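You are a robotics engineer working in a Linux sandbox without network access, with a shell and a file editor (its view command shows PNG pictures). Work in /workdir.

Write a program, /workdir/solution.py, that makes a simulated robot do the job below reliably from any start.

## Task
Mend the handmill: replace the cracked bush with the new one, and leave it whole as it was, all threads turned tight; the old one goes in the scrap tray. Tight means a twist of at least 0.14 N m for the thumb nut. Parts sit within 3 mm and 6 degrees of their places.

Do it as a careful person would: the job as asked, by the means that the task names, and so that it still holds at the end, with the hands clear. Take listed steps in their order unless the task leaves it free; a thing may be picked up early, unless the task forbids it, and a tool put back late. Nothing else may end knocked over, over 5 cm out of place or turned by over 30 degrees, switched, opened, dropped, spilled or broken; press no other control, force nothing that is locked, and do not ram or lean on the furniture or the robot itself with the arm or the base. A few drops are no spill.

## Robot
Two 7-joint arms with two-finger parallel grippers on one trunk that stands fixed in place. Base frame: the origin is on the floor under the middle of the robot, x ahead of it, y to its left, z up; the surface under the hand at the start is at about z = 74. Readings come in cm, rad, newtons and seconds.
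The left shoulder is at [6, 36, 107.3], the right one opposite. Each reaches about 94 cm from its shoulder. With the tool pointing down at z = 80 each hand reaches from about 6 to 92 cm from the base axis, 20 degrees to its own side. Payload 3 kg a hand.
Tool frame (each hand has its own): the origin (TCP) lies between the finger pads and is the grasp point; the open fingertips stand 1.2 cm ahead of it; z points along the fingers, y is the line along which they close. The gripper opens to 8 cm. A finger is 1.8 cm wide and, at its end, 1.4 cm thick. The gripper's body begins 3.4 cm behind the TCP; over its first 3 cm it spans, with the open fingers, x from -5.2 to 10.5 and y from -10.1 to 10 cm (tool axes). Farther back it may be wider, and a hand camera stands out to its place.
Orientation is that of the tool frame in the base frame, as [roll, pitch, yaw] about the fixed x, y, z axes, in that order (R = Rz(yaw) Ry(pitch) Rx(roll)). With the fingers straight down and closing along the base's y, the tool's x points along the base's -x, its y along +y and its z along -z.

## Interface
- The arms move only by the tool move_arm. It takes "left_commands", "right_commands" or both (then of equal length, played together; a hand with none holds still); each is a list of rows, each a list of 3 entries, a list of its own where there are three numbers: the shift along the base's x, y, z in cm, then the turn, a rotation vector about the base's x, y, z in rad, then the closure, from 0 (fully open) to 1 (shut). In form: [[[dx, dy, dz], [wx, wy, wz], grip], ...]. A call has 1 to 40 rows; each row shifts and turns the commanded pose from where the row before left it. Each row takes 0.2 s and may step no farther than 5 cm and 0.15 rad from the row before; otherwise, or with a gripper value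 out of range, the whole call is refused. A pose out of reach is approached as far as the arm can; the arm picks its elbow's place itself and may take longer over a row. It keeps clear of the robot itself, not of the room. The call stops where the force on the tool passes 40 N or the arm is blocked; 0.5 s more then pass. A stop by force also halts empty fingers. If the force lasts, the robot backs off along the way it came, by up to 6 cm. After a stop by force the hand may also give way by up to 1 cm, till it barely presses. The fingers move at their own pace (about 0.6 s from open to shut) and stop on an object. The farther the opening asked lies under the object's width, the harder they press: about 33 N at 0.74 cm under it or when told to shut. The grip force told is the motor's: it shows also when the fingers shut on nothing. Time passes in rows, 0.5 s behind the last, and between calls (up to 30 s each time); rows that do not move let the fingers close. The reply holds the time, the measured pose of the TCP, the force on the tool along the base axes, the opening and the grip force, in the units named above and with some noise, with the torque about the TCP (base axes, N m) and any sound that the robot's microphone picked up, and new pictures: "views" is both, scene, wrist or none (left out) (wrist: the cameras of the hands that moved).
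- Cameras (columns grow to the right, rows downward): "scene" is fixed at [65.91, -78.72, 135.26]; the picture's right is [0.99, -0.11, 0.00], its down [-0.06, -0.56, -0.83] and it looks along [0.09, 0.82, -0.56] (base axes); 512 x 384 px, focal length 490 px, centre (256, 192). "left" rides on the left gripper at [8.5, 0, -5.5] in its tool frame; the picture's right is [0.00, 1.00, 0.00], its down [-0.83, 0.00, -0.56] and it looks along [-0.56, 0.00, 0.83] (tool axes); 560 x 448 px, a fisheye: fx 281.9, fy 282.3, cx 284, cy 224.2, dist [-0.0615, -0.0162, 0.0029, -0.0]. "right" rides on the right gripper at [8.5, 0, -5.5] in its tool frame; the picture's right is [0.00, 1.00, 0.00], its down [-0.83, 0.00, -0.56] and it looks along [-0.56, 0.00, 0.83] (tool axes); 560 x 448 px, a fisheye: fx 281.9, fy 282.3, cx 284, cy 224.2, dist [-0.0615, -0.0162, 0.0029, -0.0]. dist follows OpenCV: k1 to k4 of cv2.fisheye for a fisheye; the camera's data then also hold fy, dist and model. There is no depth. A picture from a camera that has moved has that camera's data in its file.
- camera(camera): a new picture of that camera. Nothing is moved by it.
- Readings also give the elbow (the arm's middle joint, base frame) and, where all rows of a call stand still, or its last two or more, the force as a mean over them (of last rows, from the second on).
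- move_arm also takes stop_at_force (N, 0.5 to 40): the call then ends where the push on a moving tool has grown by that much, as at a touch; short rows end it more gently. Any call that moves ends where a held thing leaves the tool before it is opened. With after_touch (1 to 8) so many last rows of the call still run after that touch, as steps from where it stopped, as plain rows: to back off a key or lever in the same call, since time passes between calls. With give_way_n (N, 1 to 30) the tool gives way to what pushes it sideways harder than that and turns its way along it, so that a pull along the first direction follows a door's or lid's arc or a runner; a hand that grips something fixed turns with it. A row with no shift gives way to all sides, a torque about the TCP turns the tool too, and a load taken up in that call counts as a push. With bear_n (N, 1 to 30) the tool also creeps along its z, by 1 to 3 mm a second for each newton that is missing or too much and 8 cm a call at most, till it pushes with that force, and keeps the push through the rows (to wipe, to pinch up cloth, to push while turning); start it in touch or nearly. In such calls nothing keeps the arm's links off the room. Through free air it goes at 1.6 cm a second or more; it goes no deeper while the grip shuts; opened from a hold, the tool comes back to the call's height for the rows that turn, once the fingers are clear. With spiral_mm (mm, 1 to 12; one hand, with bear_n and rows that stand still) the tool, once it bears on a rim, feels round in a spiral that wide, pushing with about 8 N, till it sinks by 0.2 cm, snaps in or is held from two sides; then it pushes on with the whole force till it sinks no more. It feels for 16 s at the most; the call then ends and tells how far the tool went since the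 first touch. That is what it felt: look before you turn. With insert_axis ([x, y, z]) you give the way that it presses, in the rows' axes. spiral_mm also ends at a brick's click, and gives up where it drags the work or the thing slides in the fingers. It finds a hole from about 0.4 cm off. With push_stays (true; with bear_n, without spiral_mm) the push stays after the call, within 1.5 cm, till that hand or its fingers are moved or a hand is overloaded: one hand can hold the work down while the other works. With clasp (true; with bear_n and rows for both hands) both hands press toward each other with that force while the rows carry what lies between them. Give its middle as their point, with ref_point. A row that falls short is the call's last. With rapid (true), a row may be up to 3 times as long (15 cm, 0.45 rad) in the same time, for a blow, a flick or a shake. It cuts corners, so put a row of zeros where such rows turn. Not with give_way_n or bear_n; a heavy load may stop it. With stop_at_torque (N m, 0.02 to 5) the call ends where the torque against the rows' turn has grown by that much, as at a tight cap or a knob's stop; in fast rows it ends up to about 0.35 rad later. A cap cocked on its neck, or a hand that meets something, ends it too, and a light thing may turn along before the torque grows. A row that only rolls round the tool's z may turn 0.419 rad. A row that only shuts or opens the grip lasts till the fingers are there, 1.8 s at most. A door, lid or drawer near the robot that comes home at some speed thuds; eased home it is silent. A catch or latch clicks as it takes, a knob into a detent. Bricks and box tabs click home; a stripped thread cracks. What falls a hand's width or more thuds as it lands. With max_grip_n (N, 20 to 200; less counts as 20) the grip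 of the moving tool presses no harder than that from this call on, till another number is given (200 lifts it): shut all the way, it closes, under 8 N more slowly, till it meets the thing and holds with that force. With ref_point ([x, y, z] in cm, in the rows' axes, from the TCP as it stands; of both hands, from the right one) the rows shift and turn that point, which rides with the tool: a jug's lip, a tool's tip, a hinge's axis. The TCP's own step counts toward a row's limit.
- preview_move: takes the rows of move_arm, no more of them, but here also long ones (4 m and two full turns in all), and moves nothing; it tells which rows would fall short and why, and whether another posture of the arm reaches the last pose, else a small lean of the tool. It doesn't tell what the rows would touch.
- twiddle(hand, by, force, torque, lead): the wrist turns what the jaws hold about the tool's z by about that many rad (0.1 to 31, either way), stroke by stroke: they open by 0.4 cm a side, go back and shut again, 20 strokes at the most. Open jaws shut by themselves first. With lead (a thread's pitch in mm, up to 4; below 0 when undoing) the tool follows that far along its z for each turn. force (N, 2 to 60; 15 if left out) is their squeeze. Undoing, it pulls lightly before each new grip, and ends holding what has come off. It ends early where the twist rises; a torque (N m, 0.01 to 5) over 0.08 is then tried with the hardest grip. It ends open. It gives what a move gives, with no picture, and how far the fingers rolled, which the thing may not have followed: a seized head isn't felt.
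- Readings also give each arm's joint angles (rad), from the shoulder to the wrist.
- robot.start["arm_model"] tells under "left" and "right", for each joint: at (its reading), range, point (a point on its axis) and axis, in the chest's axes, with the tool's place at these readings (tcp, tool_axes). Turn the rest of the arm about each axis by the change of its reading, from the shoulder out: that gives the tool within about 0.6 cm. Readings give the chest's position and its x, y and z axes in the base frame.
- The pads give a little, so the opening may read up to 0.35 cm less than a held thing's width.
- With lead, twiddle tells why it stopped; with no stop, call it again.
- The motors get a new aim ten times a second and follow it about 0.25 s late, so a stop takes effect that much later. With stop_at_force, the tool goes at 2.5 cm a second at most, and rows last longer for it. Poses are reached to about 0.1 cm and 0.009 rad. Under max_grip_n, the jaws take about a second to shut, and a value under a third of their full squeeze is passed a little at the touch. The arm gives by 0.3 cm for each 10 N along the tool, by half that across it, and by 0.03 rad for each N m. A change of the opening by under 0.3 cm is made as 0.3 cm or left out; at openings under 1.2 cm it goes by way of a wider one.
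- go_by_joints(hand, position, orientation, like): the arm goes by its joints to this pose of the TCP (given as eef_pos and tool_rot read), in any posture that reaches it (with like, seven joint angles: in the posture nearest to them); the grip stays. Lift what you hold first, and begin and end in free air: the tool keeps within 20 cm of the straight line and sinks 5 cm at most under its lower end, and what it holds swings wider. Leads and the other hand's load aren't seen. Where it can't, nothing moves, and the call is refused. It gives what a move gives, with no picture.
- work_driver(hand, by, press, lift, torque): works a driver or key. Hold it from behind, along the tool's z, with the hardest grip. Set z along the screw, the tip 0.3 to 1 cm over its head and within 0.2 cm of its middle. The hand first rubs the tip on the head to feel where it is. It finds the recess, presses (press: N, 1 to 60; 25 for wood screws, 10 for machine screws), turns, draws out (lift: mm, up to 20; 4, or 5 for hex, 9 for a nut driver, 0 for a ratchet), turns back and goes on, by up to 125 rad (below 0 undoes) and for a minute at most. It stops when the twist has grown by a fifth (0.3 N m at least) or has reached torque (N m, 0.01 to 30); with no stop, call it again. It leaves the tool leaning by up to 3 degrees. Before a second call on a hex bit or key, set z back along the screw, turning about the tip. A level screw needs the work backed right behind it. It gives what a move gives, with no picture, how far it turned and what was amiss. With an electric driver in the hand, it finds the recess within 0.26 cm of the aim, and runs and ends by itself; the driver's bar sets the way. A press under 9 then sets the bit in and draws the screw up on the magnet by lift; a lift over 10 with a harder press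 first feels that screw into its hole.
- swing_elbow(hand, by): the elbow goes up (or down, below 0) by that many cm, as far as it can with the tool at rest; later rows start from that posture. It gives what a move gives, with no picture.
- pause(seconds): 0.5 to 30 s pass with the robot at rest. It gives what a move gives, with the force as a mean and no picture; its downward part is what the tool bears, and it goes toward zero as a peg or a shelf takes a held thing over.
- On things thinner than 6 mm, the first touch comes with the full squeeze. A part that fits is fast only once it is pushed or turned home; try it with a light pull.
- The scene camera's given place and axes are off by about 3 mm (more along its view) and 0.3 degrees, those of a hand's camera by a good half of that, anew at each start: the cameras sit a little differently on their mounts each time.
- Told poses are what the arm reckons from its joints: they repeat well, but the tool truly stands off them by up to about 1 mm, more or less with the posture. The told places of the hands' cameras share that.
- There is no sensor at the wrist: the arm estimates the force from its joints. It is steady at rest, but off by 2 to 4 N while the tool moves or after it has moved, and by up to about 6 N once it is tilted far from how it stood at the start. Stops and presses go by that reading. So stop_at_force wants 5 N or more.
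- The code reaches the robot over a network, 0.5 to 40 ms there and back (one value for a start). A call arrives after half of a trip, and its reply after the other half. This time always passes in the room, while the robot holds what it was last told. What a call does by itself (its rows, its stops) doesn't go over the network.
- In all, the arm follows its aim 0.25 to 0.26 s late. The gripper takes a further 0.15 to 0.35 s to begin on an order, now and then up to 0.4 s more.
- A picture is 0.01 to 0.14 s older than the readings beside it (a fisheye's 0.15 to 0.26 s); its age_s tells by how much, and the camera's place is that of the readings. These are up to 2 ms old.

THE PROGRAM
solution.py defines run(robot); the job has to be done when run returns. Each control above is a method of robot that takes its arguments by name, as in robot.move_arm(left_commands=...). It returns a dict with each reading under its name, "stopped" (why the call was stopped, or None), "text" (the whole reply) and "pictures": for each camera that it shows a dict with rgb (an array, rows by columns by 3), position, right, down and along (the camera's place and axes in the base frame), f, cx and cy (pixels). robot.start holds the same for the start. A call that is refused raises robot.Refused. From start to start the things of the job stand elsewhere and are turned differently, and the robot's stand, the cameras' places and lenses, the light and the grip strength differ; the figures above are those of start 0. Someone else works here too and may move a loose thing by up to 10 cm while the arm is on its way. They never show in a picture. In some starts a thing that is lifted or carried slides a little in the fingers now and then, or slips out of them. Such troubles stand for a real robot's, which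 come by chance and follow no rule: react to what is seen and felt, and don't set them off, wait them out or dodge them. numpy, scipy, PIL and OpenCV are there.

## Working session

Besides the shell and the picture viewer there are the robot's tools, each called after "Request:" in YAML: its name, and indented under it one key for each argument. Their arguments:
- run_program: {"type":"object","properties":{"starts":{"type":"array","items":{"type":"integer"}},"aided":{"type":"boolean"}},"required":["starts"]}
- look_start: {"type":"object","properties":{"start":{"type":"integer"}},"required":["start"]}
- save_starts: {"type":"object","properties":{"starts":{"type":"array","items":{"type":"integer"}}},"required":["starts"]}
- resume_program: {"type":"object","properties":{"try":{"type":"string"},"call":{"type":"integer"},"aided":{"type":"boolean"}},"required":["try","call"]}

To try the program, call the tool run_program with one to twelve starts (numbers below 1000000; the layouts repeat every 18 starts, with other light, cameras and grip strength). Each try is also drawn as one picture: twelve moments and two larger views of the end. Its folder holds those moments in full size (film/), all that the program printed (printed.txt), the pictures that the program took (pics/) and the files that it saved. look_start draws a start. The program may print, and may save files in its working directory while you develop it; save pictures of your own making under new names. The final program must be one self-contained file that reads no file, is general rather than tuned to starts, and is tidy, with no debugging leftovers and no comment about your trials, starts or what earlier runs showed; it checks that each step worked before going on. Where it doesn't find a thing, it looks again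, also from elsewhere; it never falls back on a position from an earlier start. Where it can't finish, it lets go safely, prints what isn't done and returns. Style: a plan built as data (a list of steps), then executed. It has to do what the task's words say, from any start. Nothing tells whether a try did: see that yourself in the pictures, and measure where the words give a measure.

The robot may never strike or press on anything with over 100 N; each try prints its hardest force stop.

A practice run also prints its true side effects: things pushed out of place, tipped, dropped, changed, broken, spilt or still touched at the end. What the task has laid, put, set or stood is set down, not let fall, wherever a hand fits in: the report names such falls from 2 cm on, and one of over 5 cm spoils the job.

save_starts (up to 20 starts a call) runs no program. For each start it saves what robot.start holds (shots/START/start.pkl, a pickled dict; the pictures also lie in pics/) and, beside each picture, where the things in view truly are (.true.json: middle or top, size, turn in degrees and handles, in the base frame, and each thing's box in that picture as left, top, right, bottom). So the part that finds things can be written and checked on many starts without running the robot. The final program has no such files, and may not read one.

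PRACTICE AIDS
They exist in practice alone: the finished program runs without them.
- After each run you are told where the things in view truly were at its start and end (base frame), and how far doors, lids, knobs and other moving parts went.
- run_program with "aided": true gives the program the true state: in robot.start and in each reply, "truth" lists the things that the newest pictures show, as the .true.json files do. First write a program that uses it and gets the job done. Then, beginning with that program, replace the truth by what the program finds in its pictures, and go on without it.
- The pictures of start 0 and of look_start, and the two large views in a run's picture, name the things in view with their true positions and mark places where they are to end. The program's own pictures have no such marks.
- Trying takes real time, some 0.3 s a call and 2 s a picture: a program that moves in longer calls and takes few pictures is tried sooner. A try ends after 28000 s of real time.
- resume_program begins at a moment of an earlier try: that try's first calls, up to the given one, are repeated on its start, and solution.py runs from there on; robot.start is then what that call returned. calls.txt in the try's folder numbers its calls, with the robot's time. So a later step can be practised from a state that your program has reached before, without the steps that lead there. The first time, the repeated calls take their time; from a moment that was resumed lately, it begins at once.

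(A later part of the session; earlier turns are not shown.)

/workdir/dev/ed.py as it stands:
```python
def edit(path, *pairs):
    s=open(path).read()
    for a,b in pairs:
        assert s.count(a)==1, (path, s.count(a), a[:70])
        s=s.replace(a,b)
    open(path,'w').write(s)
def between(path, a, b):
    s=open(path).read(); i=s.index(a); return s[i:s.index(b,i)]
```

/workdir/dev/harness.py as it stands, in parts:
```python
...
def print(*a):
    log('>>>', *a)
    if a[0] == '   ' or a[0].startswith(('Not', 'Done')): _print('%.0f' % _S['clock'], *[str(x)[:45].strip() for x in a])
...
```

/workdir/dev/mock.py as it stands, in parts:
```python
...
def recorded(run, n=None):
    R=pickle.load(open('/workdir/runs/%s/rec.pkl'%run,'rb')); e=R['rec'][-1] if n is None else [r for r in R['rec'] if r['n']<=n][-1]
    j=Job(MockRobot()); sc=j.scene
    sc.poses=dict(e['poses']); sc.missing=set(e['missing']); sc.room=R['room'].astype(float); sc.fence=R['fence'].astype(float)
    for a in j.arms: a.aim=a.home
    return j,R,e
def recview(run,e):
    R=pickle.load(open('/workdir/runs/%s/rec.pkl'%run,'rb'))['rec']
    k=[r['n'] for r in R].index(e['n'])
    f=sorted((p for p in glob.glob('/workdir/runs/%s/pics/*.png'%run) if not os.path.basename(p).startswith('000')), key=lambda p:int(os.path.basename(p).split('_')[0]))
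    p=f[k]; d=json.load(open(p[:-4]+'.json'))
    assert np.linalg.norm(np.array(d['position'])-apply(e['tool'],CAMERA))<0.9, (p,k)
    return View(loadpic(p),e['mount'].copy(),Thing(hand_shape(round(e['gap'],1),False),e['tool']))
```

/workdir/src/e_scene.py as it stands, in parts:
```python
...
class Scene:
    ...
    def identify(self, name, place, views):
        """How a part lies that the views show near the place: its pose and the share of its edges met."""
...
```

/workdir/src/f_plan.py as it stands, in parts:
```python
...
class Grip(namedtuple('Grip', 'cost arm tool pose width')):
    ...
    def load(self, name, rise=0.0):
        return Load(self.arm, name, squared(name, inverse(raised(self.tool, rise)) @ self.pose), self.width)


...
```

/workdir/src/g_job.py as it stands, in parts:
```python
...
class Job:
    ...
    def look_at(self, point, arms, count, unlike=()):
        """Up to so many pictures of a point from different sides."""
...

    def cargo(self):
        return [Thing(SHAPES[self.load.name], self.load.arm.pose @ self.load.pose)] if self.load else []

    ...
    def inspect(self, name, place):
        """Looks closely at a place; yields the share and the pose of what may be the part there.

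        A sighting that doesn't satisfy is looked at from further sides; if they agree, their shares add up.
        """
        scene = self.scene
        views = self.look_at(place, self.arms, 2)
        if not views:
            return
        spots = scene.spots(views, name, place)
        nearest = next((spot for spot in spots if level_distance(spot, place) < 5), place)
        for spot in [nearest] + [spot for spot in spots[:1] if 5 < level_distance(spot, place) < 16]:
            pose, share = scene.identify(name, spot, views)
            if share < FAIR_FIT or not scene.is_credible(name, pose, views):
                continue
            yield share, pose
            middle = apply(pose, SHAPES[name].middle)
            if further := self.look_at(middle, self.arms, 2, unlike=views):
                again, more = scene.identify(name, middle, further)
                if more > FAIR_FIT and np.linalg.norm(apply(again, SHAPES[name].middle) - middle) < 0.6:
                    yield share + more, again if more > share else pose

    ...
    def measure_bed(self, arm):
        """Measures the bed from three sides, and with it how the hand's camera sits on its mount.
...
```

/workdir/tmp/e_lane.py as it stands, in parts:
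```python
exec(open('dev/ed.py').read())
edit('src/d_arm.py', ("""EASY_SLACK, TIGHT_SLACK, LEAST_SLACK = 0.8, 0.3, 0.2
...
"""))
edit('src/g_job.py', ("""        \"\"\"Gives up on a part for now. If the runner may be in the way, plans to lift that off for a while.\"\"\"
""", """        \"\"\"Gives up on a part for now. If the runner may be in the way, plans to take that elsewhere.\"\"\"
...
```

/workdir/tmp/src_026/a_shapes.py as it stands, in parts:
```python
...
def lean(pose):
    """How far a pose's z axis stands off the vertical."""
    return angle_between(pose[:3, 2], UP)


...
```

Request:
run_program:
  starts: [412,424,430,434,442,448,452,460,466,470,484,502]

```text
start 412: the program ran to its end; ended at 535 s after 207 calls; force stops 0; side effects: none; picture: runs/028_start412/film.png
truly, at the start (base frame, cm): bed stone middle [76.4, -4.0, 79.6], turned -74.0 degrees; new bush middle [91.6, -25.6, 75.8], turned -179.0 degrees; runner stone middle [76.4, -4.0, 84.5], turned 76.0 degrees; thumb nut middle [76.4, -4.0, 84.9], turned -74.0 degrees; cracked bush middle [76.4, -4.0, 80.8], turned -74.0 degrees; scrap tray top [64.8, 16.1, 74.4], turned -127.0 degrees; scrap tray middle [64.8, 16.1, 75.1], turned -127.0 degrees
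truly, at the end (base frame, cm): bed stone middle [76.4, -4.0, 79.6], turned -75.0 degrees; new bush middle [76.4, -4.0, 80.8], turned -50.0 degrees; runner stone middle [76.4, -4.0, 84.5], turned 75.0 degrees; thumb nut middle [76.4, -4.0, 84.9], turned -8.0 degrees; cracked bush middle [64.5, 16.0, 76.2], turned -65.0 degrees; scrap tray top [64.8, 16.1, 74.4], turned -127.0 degrees
535 Done: the handmill is mended.

start 424: the program ran to its end; ended at 689 s after 241 calls; force stops 0; side effects: none; picture: runs/028_start424/film.png
truly, at the start (base frame, cm): bed stone middle [67.8, -0.4, 79.6], turned -119.0 degrees; new bush middle [87.4, 7.0, 75.8], turned 152.0 degrees; runner stone middle [67.8, -0.4, 84.5], turned 31.0 degrees; thumb nut middle [67.8, -0.4, 84.9], turned -119.0 degrees; cracked bush middle [67.8, -0.4, 80.8], turned -119.0 degrees; scrap tray top [71.8, 20.4, 74.4], turned -74.0 degrees; scrap tray middle [71.8, 20.4, 75.1], turned -74.0 degrees
truly, at the end (base frame, cm): bed stone middle [67.8, -0.4, 79.6], turned -119.0 degrees; new bush middle [67.8, -0.4, 80.8], turned -89.0 degrees; runner stone middle [67.8, -0.3, 84.5], turned 30.0 degrees; thumb nut middle [67.8, -0.4, 84.9], turned -14.0 degrees; cracked bush middle [71.7, 20.4, 76.2], turned -101.0 degrees; scrap tray top [71.8, 20.4, 74.4], turned -74.0 degrees
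689 Done: the handmill is mended.

start 430: the program ran to its end; ended at 531 s after 200 calls; force stops 0; side effects: none; picture: runs/028_start430/film.png
truly, at the start (base frame, cm): bed stone middle [76.4, -4.0, 79.6], turned -74.0 degrees; new bush middle [91.6, -25.6, 75.8], turned -179.0 degrees; runner stone middle [76.4, -4.0, 84.5], turned 76.0 degrees; thumb nut middle [76.4, -4.0, 84.9], turned -74.0 degrees; cracked bush middle [76.4, -4.0, 80.8], turned -74.0 degrees; scrap tray top [64.8, 16.1, 74.4], turned -127.0 degrees; scrap tray middle [64.8, 16.1, 75.1], turned -127.0 degrees
truly, at the end (base frame, cm): bed stone middle [76.4, -4.0, 79.6], turned -75.0 degrees; new bush middle [76.4, -3.9, 80.8], turned -50.0 degrees; runner stone middle [76.4, -3.9, 84.5], turned 76.0 degrees; thumb nut middle [76.4, -4.0, 84.9], turned -7.0 degrees; cracked bush middle [64.7, 16.0, 76.2], turned -65.0 degrees; scrap tray top [64.8, 16.1, 74.4], turned -127.0 degrees
531 Done: the handmill is mended.

start 434: the program ran to its end; ended at 581 s after 234 calls; force stops 0; side effects: none; picture: runs/028_start434/film.png
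truly, at the start (base frame, cm): bed stone middle [70.1, -18.6, 79.6], turned -118.0 degrees; new bush middle [88.5, -11.3, 75.8], turned -85.0 degrees; runner stone middle [70.1, -18.6, 84.5], turned 32.0 degrees; thumb nut middle [70.1, -18.6, 84.9], turned -118.0 degrees; cracked bush middle [70.1, -18.6, 80.8], turned -118.0 degrees; scrap tray top [67.6, 9.2, 74.4], turned -83.0 degrees; scrap tray middle [67.6, 9.2, 75.1], turned -83.0 degrees
truly, at the end (base frame, cm): bed stone middle [70.1, -18.6, 79.6], turned -118.0 degrees; new bush middle [70.1, -18.6, 80.8], turned 140.0 degrees; runner stone middle [70.1, -18.5, 84.5], turned 31.0 degrees; thumb nut middle [70.1, -18.6, 84.9], turned -20.0 degrees; cracked bush middle [67.4, 9.2, 76.2], turned -97.0 degrees; scrap tray top [67.6, 9.2, 74.4], turned -83.0 degrees
352  the thumb nut is not where it was
581 Done: the handmill is mended.

start 442: the program ran to its end; ended at 590 s after 217 calls; force stops 0; side effects: none; picture: runs/028_start442/film.png
truly, at the start (base frame, cm): bed stone middle [67.8, -0.4, 79.6], turned -119.0 degrees; new bush middle [87.4, 7.0, 75.8], turned 152.0 degrees; runner stone middle [67.8, -0.4, 84.5], turned 31.0 degrees; thumb nut middle [67.8, -0.4, 84.9], turned -119.0 degrees; cracked bush middle [67.8, -0.4, 80.8], turned -119.0 degrees; scrap tray top [71.8, 20.4, 74.4], turned -74.0 degrees; scrap tray middle [71.8, 20.4, 75.1], turned -74.0 degrees
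truly, at the end (base frame, cm): bed stone middle [67.7, -0.3, 79.6], turned -119.0 degrees; new bush middle [67.7, -0.3, 80.8], turned -106.0 degrees; runner stone middle [67.7, -0.2, 84.5], turned 31.0 degrees; thumb nut middle [67.7, -0.3, 84.9], turned -16.0 degrees; cracked bush middle [72.0, 20.3, 76.2], turned -102.0 degrees; scrap tray top [71.8, 20.4, 74.4], turned -74.0 degrees
590 Done: the handmill is mended.

start 448: the program ran to its end; ended at 573 s after 223 calls; force stops 0; side effects: none; picture: runs/028_start448/film.png
truly, at the start (base frame, cm): bed stone middle [76.4, -4.0, 79.6], turned -74.0 degrees; new bush middle [91.6, -25.6, 75.8], turned -179.0 degrees; runner stone middle [76.4, -4.0, 84.5], turned 76.0 degrees; thumb nut middle [76.4, -4.0, 84.9], turned -74.0 degrees; cracked bush middle [76.4, -4.0, 80.8], turned -74.0 degrees; scrap tray top [64.8, 16.1, 74.4], turned -127.0 degrees; scrap tray middle [64.8, 16.1, 75.1], turned -127.0 degrees
truly, at the end (base frame, cm): bed stone middle [76.4, -4.0, 79.6], turned -75.0 degrees; new bush middle [76.5, -4.0, 80.8], turned -46.0 degrees; runner stone middle [76.5, -3.9, 84.5], turned 74.0 degrees; thumb nut middle [76.4, -4.0, 84.9], turned -27.0 degrees; cracked bush middle [64.5, 15.9, 76.2], turned -73.0 degrees; scrap tray top [64.8, 16.1, 74.4], turned -127.0 degrees
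340  the thumb nut is not where it was
573 Done: the handmill is mended.

start 452: the program ran to its end; ended at 537 s after 208 calls; force stops 0; side effects: none; picture: runs/028_start452/film.png
truly, at the start (base frame, cm): bed stone middle [70.1, -18.6, 79.6], turned -118.0 degrees; new bush middle [88.5, -11.3, 75.8], turned -85.0 degrees; runner stone middle [70.1, -18.6, 84.5], turned 32.0 degrees; thumb nut middle [70.1, -18.6, 84.9], turned -118.0 degrees; cracked bush middle [70.1, -18.6, 80.8], turned -118.0 degrees; scrap tray top [67.6, 9.2, 74.4], turned -83.0 degrees; scrap tray middle [67.6, 9.2, 75.1], turned -83.0 degrees
truly, at the end (base frame, cm): bed stone middle [69.9, -18.5, 79.6], turned -119.0 degrees; new bush middle [70.0, -18.5, 80.8], turned 95.0 degrees; runner stone middle [70.0, -18.5, 84.5], turned 31.0 degrees; thumb nut middle [69.9, -18.5, 84.9], turned -29.0 degrees; cracked bush middle [67.6, 9.1, 76.2], turned -96.0 degrees; scrap tray top [67.6, 9.2, 74.4], turned -83.0 degrees
537 Done: the handmill is mended.

start 460: the program ran to its end; ended at 590 s after 218 calls; force stops 0; side effects: none; picture: runs/028_start460/film.png
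truly, at the start (base frame, cm): bed stone middle [67.8, -0.4, 79.6], turned -119.0 degrees; new bush middle [87.4, 6.9, 75.8], turned 152.0 degrees; runner stone middle [67.8, -0.4, 84.5], turned 31.0 degrees; thumb nut middle [67.8, -0.4, 84.9], turned -119.0 degrees; cracked bush middle [67.8, -0.4, 80.8], turned -119.0 degrees; scrap tray top [71.8, 20.4, 74.4], turned -74.0 degrees; scrap tray middle [71.8, 20.4, 75.1], turned -74.0 degrees
truly, at the end (base frame, cm): bed stone middle [67.6, -0.4, 79.6], turned -119.0 degrees; new bush middle [67.7, -0.4, 80.8], turned -100.0 degrees; runner stone middle [67.7, -0.4, 84.5], turned 31.0 degrees; thumb nut middle [67.6, -0.4, 84.9], turned -22.0 degrees; cracked bush middle [72.0, 20.3, 76.2], turned -102.0 degrees; scrap tray top [71.8, 20.4, 74.4], turned -74.0 degrees
590 Done: the handmill is mended.

start 466: the program ran to its end; ended at 643 s after 246 calls; force stops 0; side effects: none; picture: runs/028_start466/film.png
truly, at the start (base frame, cm): bed stone middle [76.4, -4.0, 79.6], turned -74.0 degrees; new bush middle [91.6, -25.6, 75.8], turned -179.0 degrees; runner stone middle [76.4, -4.0, 84.5], turned 76.0 degrees; thumb nut middle [76.4, -4.0, 84.9], turned -74.0 degrees; cracked bush middle [76.4, -4.0, 80.8], turned -74.0 degrees; scrap tray top [64.8, 16.1, 74.4], turned -127.0 degrees; scrap tray middle [64.8, 16.1, 75.1], turned -127.0 degrees
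truly, at the end (base frame, cm): bed stone middle [76.3, -4.0, 79.6], turned -75.0 degrees; new bush middle [76.4, -4.0, 80.8], turned -41.0 degrees; runner stone middle [76.4, -4.0, 84.5], turned 76.0 degrees; thumb nut middle [76.3, -4.0, 84.9], turned -47.0 degrees; cracked bush middle [64.7, 16.0, 76.2], turned -131.0 degrees; scrap tray top [64.8, 16.1, 74.4], turned -127.0 degrees
214  the runner slipped out of the fingers
412  the thumb nut is not where it was
643 Done: the handmill is mended.

start 470: the program ran to its end; ended at 582 s after 230 calls; force stops 0; side effects: none; picture: runs/028_start470/film.png
truly, at the start (base frame, cm): bed stone middle [70.1, -18.6, 79.6], turned -118.0 degrees; new bush middle [88.5, -11.3, 75.8], turned -85.0 degrees; runner stone middle [70.1, -18.6, 84.5], turned 32.0 degrees; thumb nut middle [70.1, -18.6, 84.9], turned -118.0 degrees; cracked bush middle [70.1, -18.6, 80.8], turned -118.0 degrees; scrap tray top [67.6, 9.2, 74.4], turned -83.0 degrees; scrap tray middle [67.6, 9.2, 75.1], turned -83.0 degrees
truly, at the end (base frame, cm): bed stone middle [70.0, -18.5, 79.6], turned -119.0 degrees; new bush middle [70.0, -18.4, 80.8], turned 110.0 degrees; runner stone middle [70.1, -18.5, 84.5], turned 31.0 degrees; thumb nut middle [70.0, -18.5, 84.9], turned -28.0 degrees; cracked bush middle [67.4, 9.4, 76.2], turned -71.0 degrees; scrap tray top [67.6, 9.2, 74.4], turned -83.0 degrees
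249  the cracked bush slipped out of the fingers
582 Done: the handmill is mended.

start 484: the program ran to its end; ended at 546 s after 208 calls; force stops 0; side effects: none; picture: runs/028_start484/film.png
truly, at the start (base frame, cm): bed stone middle [76.4, -4.0, 79.6], turned -74.0 degrees; new bush middle [91.6, -25.6, 75.8], turned -179.0 degrees; runner stone middle [76.4, -4.0, 84.5], turned 76.0 degrees; thumb nut middle [76.4, -4.0, 84.9], turned -74.0 degrees; cracked bush middle [76.4, -4.0, 80.8], turned -74.0 degrees; scrap tray top [64.8, 16.1, 74.4], turned -127.0 degrees; scrap tray middle [64.8, 16.1, 75.1], turned -127.0 degrees
truly, at the end (base frame, cm): bed stone middle [76.5, -4.0, 79.6], turned -75.0 degrees; new bush middle [76.5, -3.9, 80.8], turned -48.0 degrees; runner stone middle [76.5, -3.9, 84.5], turned 74.0 degrees; thumb nut middle [76.5, -4.0, 84.9], turned -36.0 degrees; cracked bush middle [64.7, 16.0, 76.2], turned -72.0 degrees; scrap tray top [64.8, 16.1, 74.4], turned -127.0 degrees
546 Done: the handmill is mended.

start 502: the program ran to its end; ended at 541 s after 212 calls; force stops 0; side effects: none; picture: runs/028_start502/film.png
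truly, at the start (base frame, cm): bed stone middle [76.4, -4.0, 79.6], turned -74.0 degrees; new bush middle [91.6, -25.6, 75.8], turned -179.0 degrees; runner stone middle [76.4, -4.0, 84.5], turned 76.0 degrees; thumb nut middle [76.4, -4.0, 84.9], turned -74.0 degrees; cracked bush middle [76.4, -4.0, 80.8], turned -74.0 degrees; scrap tray top [64.8, 16.1, 74.4], turned -127.0 degrees; scrap tray middle [64.8, 16.1, 75.1], turned -127.0 degrees
truly, at the end (base frame, cm): bed stone middle [76.4, -4.0, 79.6], turned -75.0 degrees; new bush middle [76.3, -4.0, 80.8], turned -65.0 degrees; runner stone middle [76.3, -3.9, 84.5], turned 75.0 degrees; thumb nut middle [76.4, -4.0, 84.9], turned -20.0 degrees; cracked bush middle [64.7, 16.0, 76.2], turned -71.0 degrees; scrap tray top [64.8, 16.1, 74.4], turned -127.0 degrees
541 Done: the handmill is mended.
```

```bash
cd /workdir && awk '/put the new bush on/,/put the runner back/' runs/028_start412/log.txt | cut -c1-170 | head -40; echo; cat tmp/q.py | head -30; python3 tmp/q.py 028
```

```text
 258.3 #82 >>> put the new bush on the spindle
 258.3 #83 choose ('right', '[ 91.59 -25.57  77.2 ] yaw 165 slant 28 cost 35') 
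 258.3 #83 route right to [ 91.59 -25.57  88.2 ] yaw 165 slant 28 top 88.9 q [0.58 1.08 0.26] 
 264.0 #84      mv r 21  [91.54, -25.7, 88.16] F [-0.3, 1.4, 2.6] Tz -0.05 gap 3.82  
 264.9 #85      mv r 2 {'views': 'wrist'} [91.54, -25.69, 88.17] F [-0.3, 1.6, 2.1] Tz -0.08 gap 3.82  
 265.8 #86      mv r 2  [91.53, -25.64, 83.7] F [-1.5, 0.4, 2.4] Tz 0.04 gap 3.82  
 266.7 #87      mv r 2 {'views': 'wrist'} [91.52, -25.68, 83.65] F [-1.5, 0.4, 2.3] Tz 0.02 gap 3.82  
 266.7 #87 measure new bush q0.70  
 267.5 #88      mv r 1  [91.52, -25.68, 83.66] F [-1.5, 0.5, 2.3] Tz 0.01 gap 3.82  
 268.4 #89      mv r 2  [91.47, -25.7, 81.62] F [-1.7, 2.4, 3.0] Tz -0.03 gap 3.82  
 270.9 #90      mv r 10 {'stop_at_force': 10} [91.53, -25.7, 77.2] F [-1.6, 0.6, 3.3] Tz 0.07 gap 3.82  
 271.6 #91      mv r 1  [91.63, -25.58, 77.21] F [-1.7, 0.7, 3.0] Tz 0.08 gap 3.82  
 272.7 #92      mv r 1  [91.63, -25.58, 77.22] F [-1.6, 0.6, 3.0] Tz 0.08 gap 2.34  
 272.7 #93 choose ('right', '[76.37 -3.92 82.22] yaw -65 slant 28 cost 3') 
 272.7 #93 put_down new bush spindle [76.37 -3.92 79.  ] lean 0
 272.7 #93 route right to [76.37 -3.92 90.32] yaw -65 slant 28 top 90.6 q [0.01 1.4  0.29] 
 280.6 #94      mv r 35  [76.26, -4.07, 90.3] F [-0.4, 1.6, -0.6] Tz -0.21 gap 2.34  
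 281.5 #95      mv r 2 {'views': 'wrist'} [76.26, -4.08, 90.3] F [-0.5, 1.6, -0.6] Tz -0.22 gap 2.34  
 281.5 #95 measure_load new bush q0.88 inhand [-1.56 -0.06  2.73]  
 281.5 #95 measure bed q0.76  
 281.5 #95 measure thumb nut q0.88  
 282.3 #96      mv r 1  [76.23, -3.92, 90.28] F [-1.0, 2.0, 0.2] Tz -0.25 gap 2.34  
 283.4 #97      mv r 3 {'stop_at_force': 7} [76.25, -3.9, 88.79] F [-1.1, 1.6, -0.1] Tz -0.2 gap 2.34  
 284.1 #98      mv r 1  [76.36, -3.83, 88.87] F [-0.9, 1.3, 0.4] Tz -0.18 gap 2.34  
 290.2 #99      mv r 28 {'stop_at_force': 7.0} [76.41, -3.86, 82.22] F [-2.3, 0.4, 4.0] Tz -0.21 gap 2.34  
 291.1 #100      mv r 2 {'views': 'wrist'} [76.42, -3.86, 82.22] F [-2.2, 0.4, 3.9] Tz -0.21 gap 2.34  
 291.1 #100 measure_load new bush q0.90 inhand [-1.53 -0.04  2.77]  
 292.1 #101      mv r 1  [76.41, -3.84, 82.01] F [-2.2, 1.4, -0.4] Tz -0.32 gap 3.82  
 293.6 #102      mv r 5  [76.36, -3.83, 88.43] F [-2.4, 0.9, -0.5] Tz -0.3 gap 3.82  
 294.5 #103      mv r 2 {'views': 'wrist'} [76.35, -3.82, 88.52] F [-2.8, 0.8, -0.2] Tz -0.4 gap 3.82  
 294.5 #103 measure new bush q0.91  
 294.5 #103 >>> put the runner back

import sys,re,glob,collections,numpy as np
D=collections.defaultdict(list)
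for pat in sys.argv[1:]:
  for f in sorted(glob.glob('runs/%s*/log.txt'%pat)):
    for l in open(f):
        m=re.search(r'#(\d+) (measure|measure_load|identify) ([a-z ]+?)(?: at \[.*?\])? q([\d.]+)',l)
        if m: D[m[2],m[3]].append((float(m[4]),f.split('/')[1][-3:]+':'+m[1]))
        m=re.search(r'#(\d+) (turn_runner|nut_height).*?q([\d.]+)',l)
        if m: D[m[2],''].append((float(m[3]),f.split('/')[1][-3:]+':'+m[1]))
for k,v in sorted(D.items()):
    v.sort(); print(k,len(v),'med %.2f'%v[len(v)//2][0],' '.join('%.2f(%s)'%x for x in v[:9]))
('identify', 'cracked bush') 1 med 0.86 0.86(470:88)
('identify', 'new bush') 21 med 0.68 0.10(442:17) 0.37(424:22) 0.44(424:36) 0.45(424:17) 0.45(424:26) 0.47(424:46) 0.59(460:17) 0.63(452:16) 0.64(484:16)
('identify', 'runner') 1 med 0.80 0.80(466:66)
('identify', 'thumb nut') 3 med 0.75 0.71(466:169) 0.75(448:144) 0.86(434:157)
('measure', 'bed') 103 med 0.76 0.48(470:93) 0.61(460:145) 0.62(502:120) 0.65(430:126) 0.65(452:122) 0.65(502:134) 0.66(424:165) 0.66(442:140) 0.66(484:120)
('measure', 'cracked bush') 13 med 0.94 0.73(470:95) 0.77(470:108) 0.92(460:99) 0.94(412:82) 0.94(424:121) 0.94(452:89) 0.94(466:104) 0.94(502:85) 0.95(434:88)
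('measure', 'new bush') 44 med 0.84 0.67(412:58) 0.69(424:127) 0.69(460:105) 0.70(412:87) 0.72(470:93) 0.73(448:90) 0.73(460:27) 0.73(466:110) 0.74(424:106)
('measure', 'runner') 73 med 0.80 0.71(484:70) 0.74(466:138) 0.74(466:71) 0.75(484:113) 0.76(466:85) 0.76(502:64) 0.77(412:153) 0.77(424:94) 0.77(430:65)
('measure', 'thumb nut') 60 med 0.89 0.07(466:160) 0.12(448:135) 0.79(424:106) 0.82(460:85) 0.84(452:50) 0.85(470:47) 0.86(412:46) 0.86(460:161) 0.86(466:175)
('measure', 'tray') 49 med 1.00 1.00(412:140) 1.00(412:153) 1.00(412:20) 1.00(412:68) 1.00(412:76) 1.00(424:115) 1.00(424:134) 1.00(424:175) 1.00(424:189)
('measure_load', 'cracked bush') 12 med 0.89 0.85(470:102) 0.86(434:82) 0.87(452:83) 0.87(466:98) 0.88(502:79) 0.89(424:115) 0.89(484:82) 0.91(442:89) 0.92(448:79)
('measure_load', 'new bush') 24 med 0.90 0.80(452:108) 0.83(452:103) 0.84(434:109) 0.85(424:134) 0.85(424:138) 0.85(434:103) 0.85(442:114) 0.88(412:95) 0.88(460:118)
('measure_load', 'runner') 36 med 0.74 0.60(466:79) 0.63(430:115) 0.64(502:120) 0.66(430:119) 0.68(502:127) 0.69(412:122) 0.70(466:150) 0.72(484:125) 0.73(424:158)
('measure_load', 'thumb nut') 37 med 0.75 0.67(412:146) 0.69(412:140) 0.69(412:40) 0.69(442:156) 0.69(470:161) 0.70(424:175) 0.71(466:40) 0.72(424:181) 0.72(430:137)
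('nut_height', '') 12 med 0.86 0.83(412:205) 0.83(448:221) 0.84(442:215) 0.84(502:210) 0.85(434:232) 0.85(484:206) 0.86(424:239) 0.86(466:244) 0.87(460:216)
('turn_runner', '') 13 med 0.77 0.74(412:12) 0.75(484:12) 0.76(466:12) 0.76(502:12) 0.77(424:12) 0.77(430:12) 0.77(448:12) 0.78(460:12) 0.79(442:12)
```

```bash
cd /workdir && for d in runs/028_start*; do echo -n "$d "; grep slow_stroke $d/log.txt | tail -2 | sed 's/.*mean //' | tr '\n' ' '; grep -c slow_stroke $d/log.txt; done; awk '/put the new bush on/,/put the runner back/' runs/028_start424/log.txt | grep -v " mv " | cut -c1-170 | head -50
```

```text
runs/028_start412 0.19 force 29.7  -0.08 force 0.1  3
runs/028_start424 0.23 force 34.4  -0.06 force 0.1  3
runs/028_start430 0.25 force 29.5  0.04 force 0.0  3
runs/028_start434 0.32 force 37.2  0.08 force 0.1  3
runs/028_start442 0.33 force 35.4  0.16 force 0.1  3
runs/028_start448 0.43 force 40.3  0.11 force 0.0  3
runs/028_start452 0.26 force 30.1  0.04 force 0.0  3
runs/028_start460 0.16 force 39.1  -0.04 force 0.1  3
runs/028_start466 0.14 force 37.0  -0.04 force 0.1  3
runs/028_start470 0.27 force 45.1  -0.11 force 0.0  3
runs/028_start484 0.23 force 32.2  0.04 force 0.0  3
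runs/028_start502 0.18 force 28.3  -0.01 force 0.0  3
 406.6 #121 >>> put the new bush on the spindle
 406.6 #122 choose ('left', '[87.38  6.91 77.2 ] yaw 165 slant 28 cost 35') (1.1s)
 406.6 #122 route left to [87.38  6.91 88.2 ] yaw 165 slant 28 top 88.9 q [-0.11  0.72  0.4 ] 
 418.3 #127 measure new bush q0.69  
 423.7 #132 choose ('left', '[67.86 -0.31 82.21] yaw -75 slant 28 cost 1') 
 423.7 #132 put_down new bush spindle [67.87 -0.32 79.  ] lean 0
 423.7 #132 route left to [67.86 -0.31 90.31] yaw -75 slant 28 top 90.3 q [0.07 1.47 0.64] 
 429.4 #134 measure_load new bush q0.85 inhand [-1.54  0.04  2.78]  
 429.4 #134 measure bed q0.70  
 429.4 #134 measure tray q1.00  
 438.7 #138 measure_load new bush q0.85 inhand [-1.55  0.    2.78]  
 442.8 #141 measure new bush q0.87  
 442.8 #141 >>> put the runner back
```

```bash
cd /workdir && for s in 424 442 460; do echo == $s; awk '/find the mill/,/unscrew the thumb/' runs/028_start$s/log.txt | grep -v " mv " | cut -c1-175 | tail -n +8; done
```

```text
== 424
  11.9 #6 find_bed  
  11.9 #6 route right to [67.48 -0.29 98.5 ] yaw 30 slant 0 top 111.0 q [ 0.15 -0.11  0.12] 
  19.8 #8 route right to [67.48 -0.29 98.5 ] yaw 150 slant 0 top 98.5 q [0.34 0.59 0.24] 
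  25.4 #10 route right to [65.92  2.39 98.09] yaw -60 slant 15 camdown top 98.5 q [0.09 0.66 0.58] 
  33.7 #12 measure_bed right [-0.06  0.15  0.14 -0.08  0.   -0.01] 3 views  
  33.7 #12 turn_runner q0.77  
  33.7 #12 spots new bush [[87.0, 7.0, 76.0], [71.0, 10.0, 76.0], [72.0, -5.0, 80.0], [74.0, -8.0, 76.0]] (1.3s)
  33.7 #12 route right to [ 40. -44. 108.] yaw 0 slant 0 top 108.0 q [ 0.73  0.61 -0.13] 
  40.2 #13 route left to [85.05  7.7  83.23] yaw -20 slant 15 camdown top 108.0 q [-0.03 -0.65 -0.18] 
  46.6 #15 route left to [85.05  7.7  83.23] yaw 160 slant 15 top 93.2 q [0.32 1.18 0.05] (2.3s)
  57.2 #17 spots new bush [[87.0, 7.0, 76.0], [78.0, -2.0, 76.0], [76.0, 4.0, 76.0], [77.0, 13.0, 76.0], [120.0, -16.0, 76.0]] (1.4s)
  57.2 #17 identify new bush at [87.   7.  75.5] q0.45  
  57.2 #17 route left to [ 40.  44. 108.] yaw 0 slant 0 top 108.0 q [0.1  1.24 0.49] 
  66.8 #18 route right to [68.17 11.78 87.09] yaw -24 slant 15 camdown top 108.0 q [ 0.33 -0.73 -0.5 ] 
  72.9 #20 route right to [68.17 11.78 87.09] yaw 156 slant 15 top 93.4 q [ 0.81  0.94 -0.16] (1.1s)
  81.9 #22 spots new bush [[88.0, 6.0, 76.0], [71.0, 13.0, 76.0], [74.0, 23.0, 76.0], [66.0, 9.0, 76.0], [78.0, 2.0, 76.0], [61.0, -0.0, 80.0], [74.0, 1.0, 80.0], [73.0, -12.0
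  81.9 #22 identify new bush at [71.  13.  75.5] q0.37  (1.2s)
  81.9 #22 route right to [72.  -5.  91.7] yaw 55 slant 0 top 93.4 q [0.51 0.96 0.29] 
  90.0 #24 route right to [72.88 -6.87 87.43] yaw 115 slant 15 camdown top 93.5 q [0.34 0.72 0.13] 
  94.6 #26 spots new bush [[87.0, 6.0, 76.0], [76.0, -5.0, 76.0], [72.0, -4.0, 80.0], [78.0, -14.0, 76.0], [76.0, -24.0, 76.0], [89.0, -8.0, 76.0], [74.0, 18.0, 76.0]] (1.2s)
  94.6 #26 identify new bush at [76.  -5.  75.5] q0.45  (5.7s)
  94.6 #26 route right to [ 40. -44. 108.] yaw 0 slant 0 top 108.0 q [0.05 0.85 0.42] 
 106.8 #27 route left to [ 56.  22. 111.] yaw 0 slant 0 top 111.0 q [-0.4  -0.64  0.15] 
 110.5 #29 route left to [ 40.  44. 108.] yaw 0 slant 0 top 111.0 q [-0.26 -0.13  0.51] 
 113.2 #30 route right to [ 56. -22. 111.] yaw 0 slant 0 top 111.0 q [-0.41 -0.65  0.16] 
 116.9 #32 spots new bush [[87.0, 7.0, 76.0], [71.0, 10.0, 76.0], [74.0, -8.0, 76.0]] (1.2s)
 116.9 #32 route right to [74.  -8.5 83.5] yaw 112 slant 0 top 111.0 q [-0.28 -0.13  0.53] 
 124.2 #34 route right to [74.  -8.5 87.5] yaw -38 slant 0 top 93.4 q [-0.03  0.96  0.58] (1.5s)
 132.8 #36 spots new bush [[74.0, 18.0, 76.0], [87.0, 6.0, 76.0], [76.0, -5.0, 76.0], [92.0, -8.0, 76.0], [76.0, -20.0, 76.0], [77.0, -14.0, 76.0], [88.0, -16.0, 76.0]] (1.3s)
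 132.8 #36 identify new bush at [76.5 -5.  75.5] q0.44  (4.7s)
 132.8 #36 route right to [ 40. -44. 108.] yaw 0 slant 0 top 108.0 q [0.23 0.81 0.21] 
 143.3 #37 route left to [ 70.  12. 106.] yaw -25 slant 0 top 108.0 q [-0.39 -0.64  0.15] 
 148.0 #39 route left to [ 40.  44. 108.] yaw 0 slant 0 top 108.0 q [-0.02  0.47  0.47] 
 151.6 #40 route right to [ 70. -12. 106.] yaw 25 slant 0 top 108.0 q [-0.19 -0.64 -0.04] 
 156.1 #42 spots new bush [[87.0, 7.0, 76.0], [74.0, -8.0, 76.0], [72.0, 10.0, 76.0], [78.0, 2.0, 76.0], [76.0, 20.0, 76.0]] (1.2s)
 156.1 #42 route right to [73.6   1.69 91.92] yaw 178 slant 15 top 106.0 q [0.14 0.44 0.27] 
 164.1 #44 route right to [77.63 -6.99 90.22] yaw 88 slant 30 camdown top 93.7 q [0.14 0.85 0.54] 
 169.6 #46 spots new bush [[87.0, 6.0, 76.0], [74.0, -8.0, 76.0], [119.0, 37.0, 76.0], [75.0, 16.0, 76.0], [73.0, -3.0, 80.0], [68.0, -5.0, 85.0], [94.0, -9.0, 76.0], [88.0, -
 169.6 #46 identify new bush at [78.   1.5 75.5] q0.47  (5.0s)
 169.6 #46 is_credible NO 
 169.6 #46 identify new bush at [87.   6.5 75.5] q0.85  
 169.6 #46 >>> unscrew the thumb nut
== 442
  12.3 #6 find_bed  
  12.3 #6 route right to [67.49 -0.32 98.5 ] yaw 30 slant 0 top 111.0 q [ 0.19 -0.11  0.08] 
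  19.1 #8 route right to [67.49 -0.32 98.5 ] yaw 150 slant 0 top 98.5 q [0.37 0.59 0.21] 
  25.0 #10 route right to [65.93  2.36 98.09] yaw -60 slant 15 camdown top 98.5 q [0.12 0.65 0.54] 
  33.2 #12 measure_bed right [-0.06  0.1   0.17 -0.07 -0.01  0.01] 3 views  
  33.2 #12 turn_runner q0.79  
  33.2 #12 spots new bush [[87.0, 6.0, 76.0], [74.0, -8.0, 76.0], [71.0, 10.0, 76.0]] (1.4s)
  33.2 #12 route right to [ 40. -44. 108.] yaw 0 slant 0 top 108.0 q [ 0.75  0.61 -0.15] 
  39.9 #13 route left to [85.05  7.21 83.23] yaw -20 slant 15 camdown top 108.0 q [-0.07 -0.64 -0.14] 
  46.2 #15 route left to [85.05  7.21 83.23] yaw 160 slant 15 top 93.2 q [0.3  1.19 0.09] (2.3s)
  56.6 #17 spots new bush [[84.0, 0.0, 76.0], [78.0, -2.0, 76.0], [77.0, 3.0, 76.0], [78.0, 14.0, 76.0]] (1.1s)
  56.6 #17 identify new bush at [87.   6.5 75.5] q0.10  
  56.6 #17 identify new bush at [84.5  0.  75.5] q0.88  (1.0s)
  56.6 #17 >>> unscrew the thumb nut
== 460
  12.6 #6 find_bed  
  12.6 #6 route right to [67.33 -0.35 98.5 ] yaw 30 slant 0 top 111.0 q [ 0.15 -0.11  0.12] 
  19.4 #8 route right to [67.33 -0.35 98.5 ] yaw 150 slant 0 top 98.5 q [0.34 0.59 0.24] 
  25.0 #10 route right to [65.77  2.34 98.09] yaw -60 slant 15 camdown top 98.5 q [0.09 0.66 0.58] 
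  33.2 #12 measure_bed right [-0.01 -0.02  0.68 -0.02  0.01  0.01] 3 views  
  33.2 #12 turn_runner q0.78  
  33.2 #12 spots new bush [[87.0, 6.0, 76.0], [72.0, 11.0, 76.0]] (1.2s)
  33.2 #12 route right to [ 40. -44. 108.] yaw 0 slant 0 top 108.0 q [ 0.73  0.61 -0.12] 
  39.7 #13 route left to [85.05  7.21 83.23] yaw -20 slant 15 camdown top 108.0 q [-0.08 -0.64 -0.14] 
  45.7 #15 route left to [85.05  7.21 83.23] yaw 160 slant 15 top 93.2 q [0.3  1.19 0.09] (2.3s)
  56.1 #17 spots new bush [[87.0, 7.0, 76.0], [78.0, -2.0, 76.0], [77.0, 4.0, 76.0], [77.0, 13.0, 76.0]] (1.2s)
  56.1 #17 identify new bush at [87.   7.  75.5] q0.59  
  56.1 #17 route left to [86.37 12.8  86.02] yaw -80 slant 30 camdown top 93.7 q [0.1  1.26 0.52] (1.8s)
  66.7 #19 route left to [80.97  1.4  90.35] yaw 40 slant 30 camdown top 93.7 q [-0.01  1.25  0.46] 
  73.1 #21 identify new bush at [87.45  6.9  75.63] q0.80  
  73.1 #21 >>> unscrew the thumb nut
```

```bash
cd /workdir && cat > tmp/e_study.py <<'EOF'
exec(open('dev/ed.py').read())
edit('src/g_job.py', ("""    def cargo(self):
""", """    def study(self, point, unlike=()):
        \"\"\"Two close pictures of a point. They agree only once the mounts of their cameras are measured.\"\"\"
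        views = self.look_at(point, self.arms, 2, unlike)
        for arm in self.arms:
            if not arm.calibrated and any(view.mount is arm.mount for view in views):
                self.measure_bed(arm)
        return views

    def cargo(self):
"""), ("""        views = self.look_at(place, self.arms, 2)
        if not views:""", """        views = self.study(place)
        if not views:"""), ("self.look_at(middle, self.arms, 2, unlike=views):", "self.study(middle, unlike=views):"))
EOF
python3 tmp/e_study.py && ./build.sh dev && head -26 runs/026_start412/calls.txt | awk '{printf "%s:%s:%s  ", $1,$2,$4}'; python3 -c "
import json
for n in ('014','017','020','023','028'): print(n, json.load(open('runs/026_start412/pics/%s_right.json'%n))['position'])"; grep "measure_bed left" runs/028_start4{24,42,60}/log.txt
```

```text
1909 solution.py
1:2.5:move_arm  2:4.5:move_arm  3:5.4:move_arm  4:8.1:move_arm  5:10.8:move_arm  6:11.7:move_arm  7:18.4:move_arm  8:19.3:move_arm  9:24.2:move_arm  10:25.1:move_arm  11:32.3:move_arm  12:33.2:move_arm  13:39.7:move_arm  14:40.6:move_arm  15:48.7:move_arm  16:49.6:move_arm  17:53.0:preview_move  18:58.1:move_arm  19:59.4:move_arm  20:60.3:move_arm  21:61.5:move_arm  22:62.4:move_arm  23:64.9:move_arm  24:76.2:move_arm  25:88.5:move_arm  26:101.8:move_arm  014 [83.22, -8.99, 104.15]
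017 [71.02, 7.58, 101.28]
020 [79.81, -26.98, 86.43]
023 [96.12, -24.96, 90.85]
028 [74.19, -12.22, 98.54]
runs/028_start424/log.txt: 376.4 #102 measure_bed left [-0.14 -0.05  0.12  0.   -0.07 -0.02] 3 views  (1.4s)
runs/028_start442/log.txt: 269.2 #74 measure_bed left [ 0.02  0.04 -0.07 -0.04  0.03  0.02] 3 views  (1.4s)
runs/028_start460/log.txt: 280.9 #81 measure_bed left [ 0.01  0.1   0.17 -0.06  0.   -0.  ] 3 views  (1.2s)
```

```bash
cd /workdir && cat > tmp/c424.py <<'EOF'
exec(open('/workdir/dev/mock.py').read())
for s,m in ((424,[-0.14,-0.05,0.12,0,-0.07,-0.02]),(460,[0.01,0.1,0.17,-0.06,0,0])):
    run='028_start%d'%s; j,R,e=recorded(run,17); es=[r for r in R['rec'] if r['n'] in (15,17)]
    for mount in (np.zeros(6),np.array(m,float)):
        vs=[recview(run,r) for r in es]
        for v in vs: v.mount=mount
        p,q=j.scene.identify('new bush',np.array([87,7,75.5]),vs); print(s,mount[:3],p[:3,3],'lean %.0f q %.2f'%(lean(p),q))
EOF
python3 tmp/c424.py
```

```text
424 [0. 0. 0.] [87.64  7.1  74.03] lean 0 q 0.45
424 [-0.14 -0.05  0.12] [87.48  7.02 74.05] lean 0 q 0.70
460 [0. 0. 0.] [87.45  6.92 73.83] lean 1 q 0.59
460 [0.01 0.1  0.17] [87.36  6.95 74.  ] lean 0 q 0.67
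```

Request:
resume_program:
  try: "026_start412"
  call: 20

```text
start 412: the program ran to its end; ended at 600 s after 204 calls; force stops 0; side effects: none; picture: runs/029_start412/film.png
truly, at the start (base frame, cm): bed stone middle [76.4, -4.0, 79.6], turned -74.0 degrees; new bush middle [91.6, -25.6, 75.8], turned -179.0 degrees; runner stone middle [76.4, -4.0, 84.5], turned 76.0 degrees; thumb nut middle [76.4, -4.0, 84.9], turned -74.0 degrees; cracked bush middle [76.4, -4.0, 80.8], turned -74.0 degrees; scrap tray top [64.8, 16.1, 74.4], turned -127.0 degrees; scrap tray middle [64.8, 16.1, 75.1], turned -127.0 degrees
truly, at the end (base frame, cm): bed stone middle [76.4, -4.0, 79.6], turned -75.0 degrees; new bush middle [76.4, -4.0, 80.8], turned -87.0 degrees; runner stone middle [76.4, -4.0, 84.5], turned 75.0 degrees; thumb nut middle [76.4, -4.0, 84.9], turned -35.0 degrees; cracked bush middle [64.6, 15.9, 76.2], turned -72.0 degrees; scrap tray top [64.8, 16.1, 74.4], turned -127.0 degrees
600 Done: the handmill is mended.
```

```bash
cd /workdir && awk '/put the new bush on/,/put the runner back/' runs/029_start412/log.txt | cut -c1-170 | head -20
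```

```text
 323.4 #83 >>> put the new bush on the spindle
 323.4 #84 choose ('right', '[ 93.06 -20.33  77.51] yaw -165 slant 40 cost 129') (1.2s)
 323.4 #84 route right to [ 93.06 -20.33  88.2 ] yaw -165 slant 40 top 89.0 q [0.47 1.15 0.5 ] (1.0s)
 331.5 #85      mv r 26  [92.94, -20.36, 88.32] F [-1.4, 2.0, 3.0] Tz -0.18 gap 3.78  
 332.4 #86      mv r 2 {'views': 'wrist'} [92.94, -20.36, 88.27] F [-1.9, 2.0, 2.6] Tz -0.18 gap 3.78  
 333.3 #87      mv r 2  [93.01, -20.39, 84.13] F [-1.0, 2.7, 5.7] Tz -0.1 gap 3.78  
 334.2 #88      mv r 2 {'views': 'wrist'} [93.03, -20.35, 84.04] F [-0.9, 3.0, 4.4] Tz -0.13 gap 3.78  
 334.2 #88 measure new bush q0.85  
 334.9 #89      mv r 1  [93.03, -20.35, 84.04] F [-0.9, 2.9, 4.4] Tz -0.12 gap 3.78  
 335.8 #90      mv r 2  [93.03, -20.36, 82.04] F [-0.6, 3.3, 2.0] Tz -0.17 gap 3.78  
 338.4 #91      mv r 10 {'stop_at_force': 10} [93.03, -20.32, 77.59] F [-1.4, 2.5, 3.2] Tz -0.19 gap 3.78  
 339.1 #92      mv r 1  [93.12, -20.44, 77.47] F [-0.8, 2.7, 2.4] Tz -0.04 gap 3.78  
 339.8 #93      mv r 1  [93.14, -20.32, 77.47] F [-0.6, 2.7, 1.8] Tz -0.16 gap 3.78  
 340.9 #94      mv r 1  [93.14, -20.32, 77.47] F [-0.6, 2.7, 1.8] Tz -0.16 gap 2.26  
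 340.9 #95 choose ('right', '[76.43 -4.15 82.47] yaw -65 slant 40 cost 3') 
 340.9 #95 put_down new bush spindle [76.34 -3.94 79.  ] lean 0
 340.9 #95 route right to [76.43 -4.15 90.57] yaw -65 slant 40 top 90.9 q [-0.11  1.59  0.73] 
 349.8 #96      mv r 39  [76.37, -4.09, 90.62] F [-1.6, 3.1, -0.2] Tz -0.35 gap 2.26  
 350.7 #97      mv r 2 {'views': 'wrist'} [76.36, -4.1, 90.59] F [-1.6, 3.0, -0.2] Tz -0.35 gap 2.26  
 350.7 #97 measure_load new bush q0.90 inhand [-1.95 -0.07  2.71]  
```

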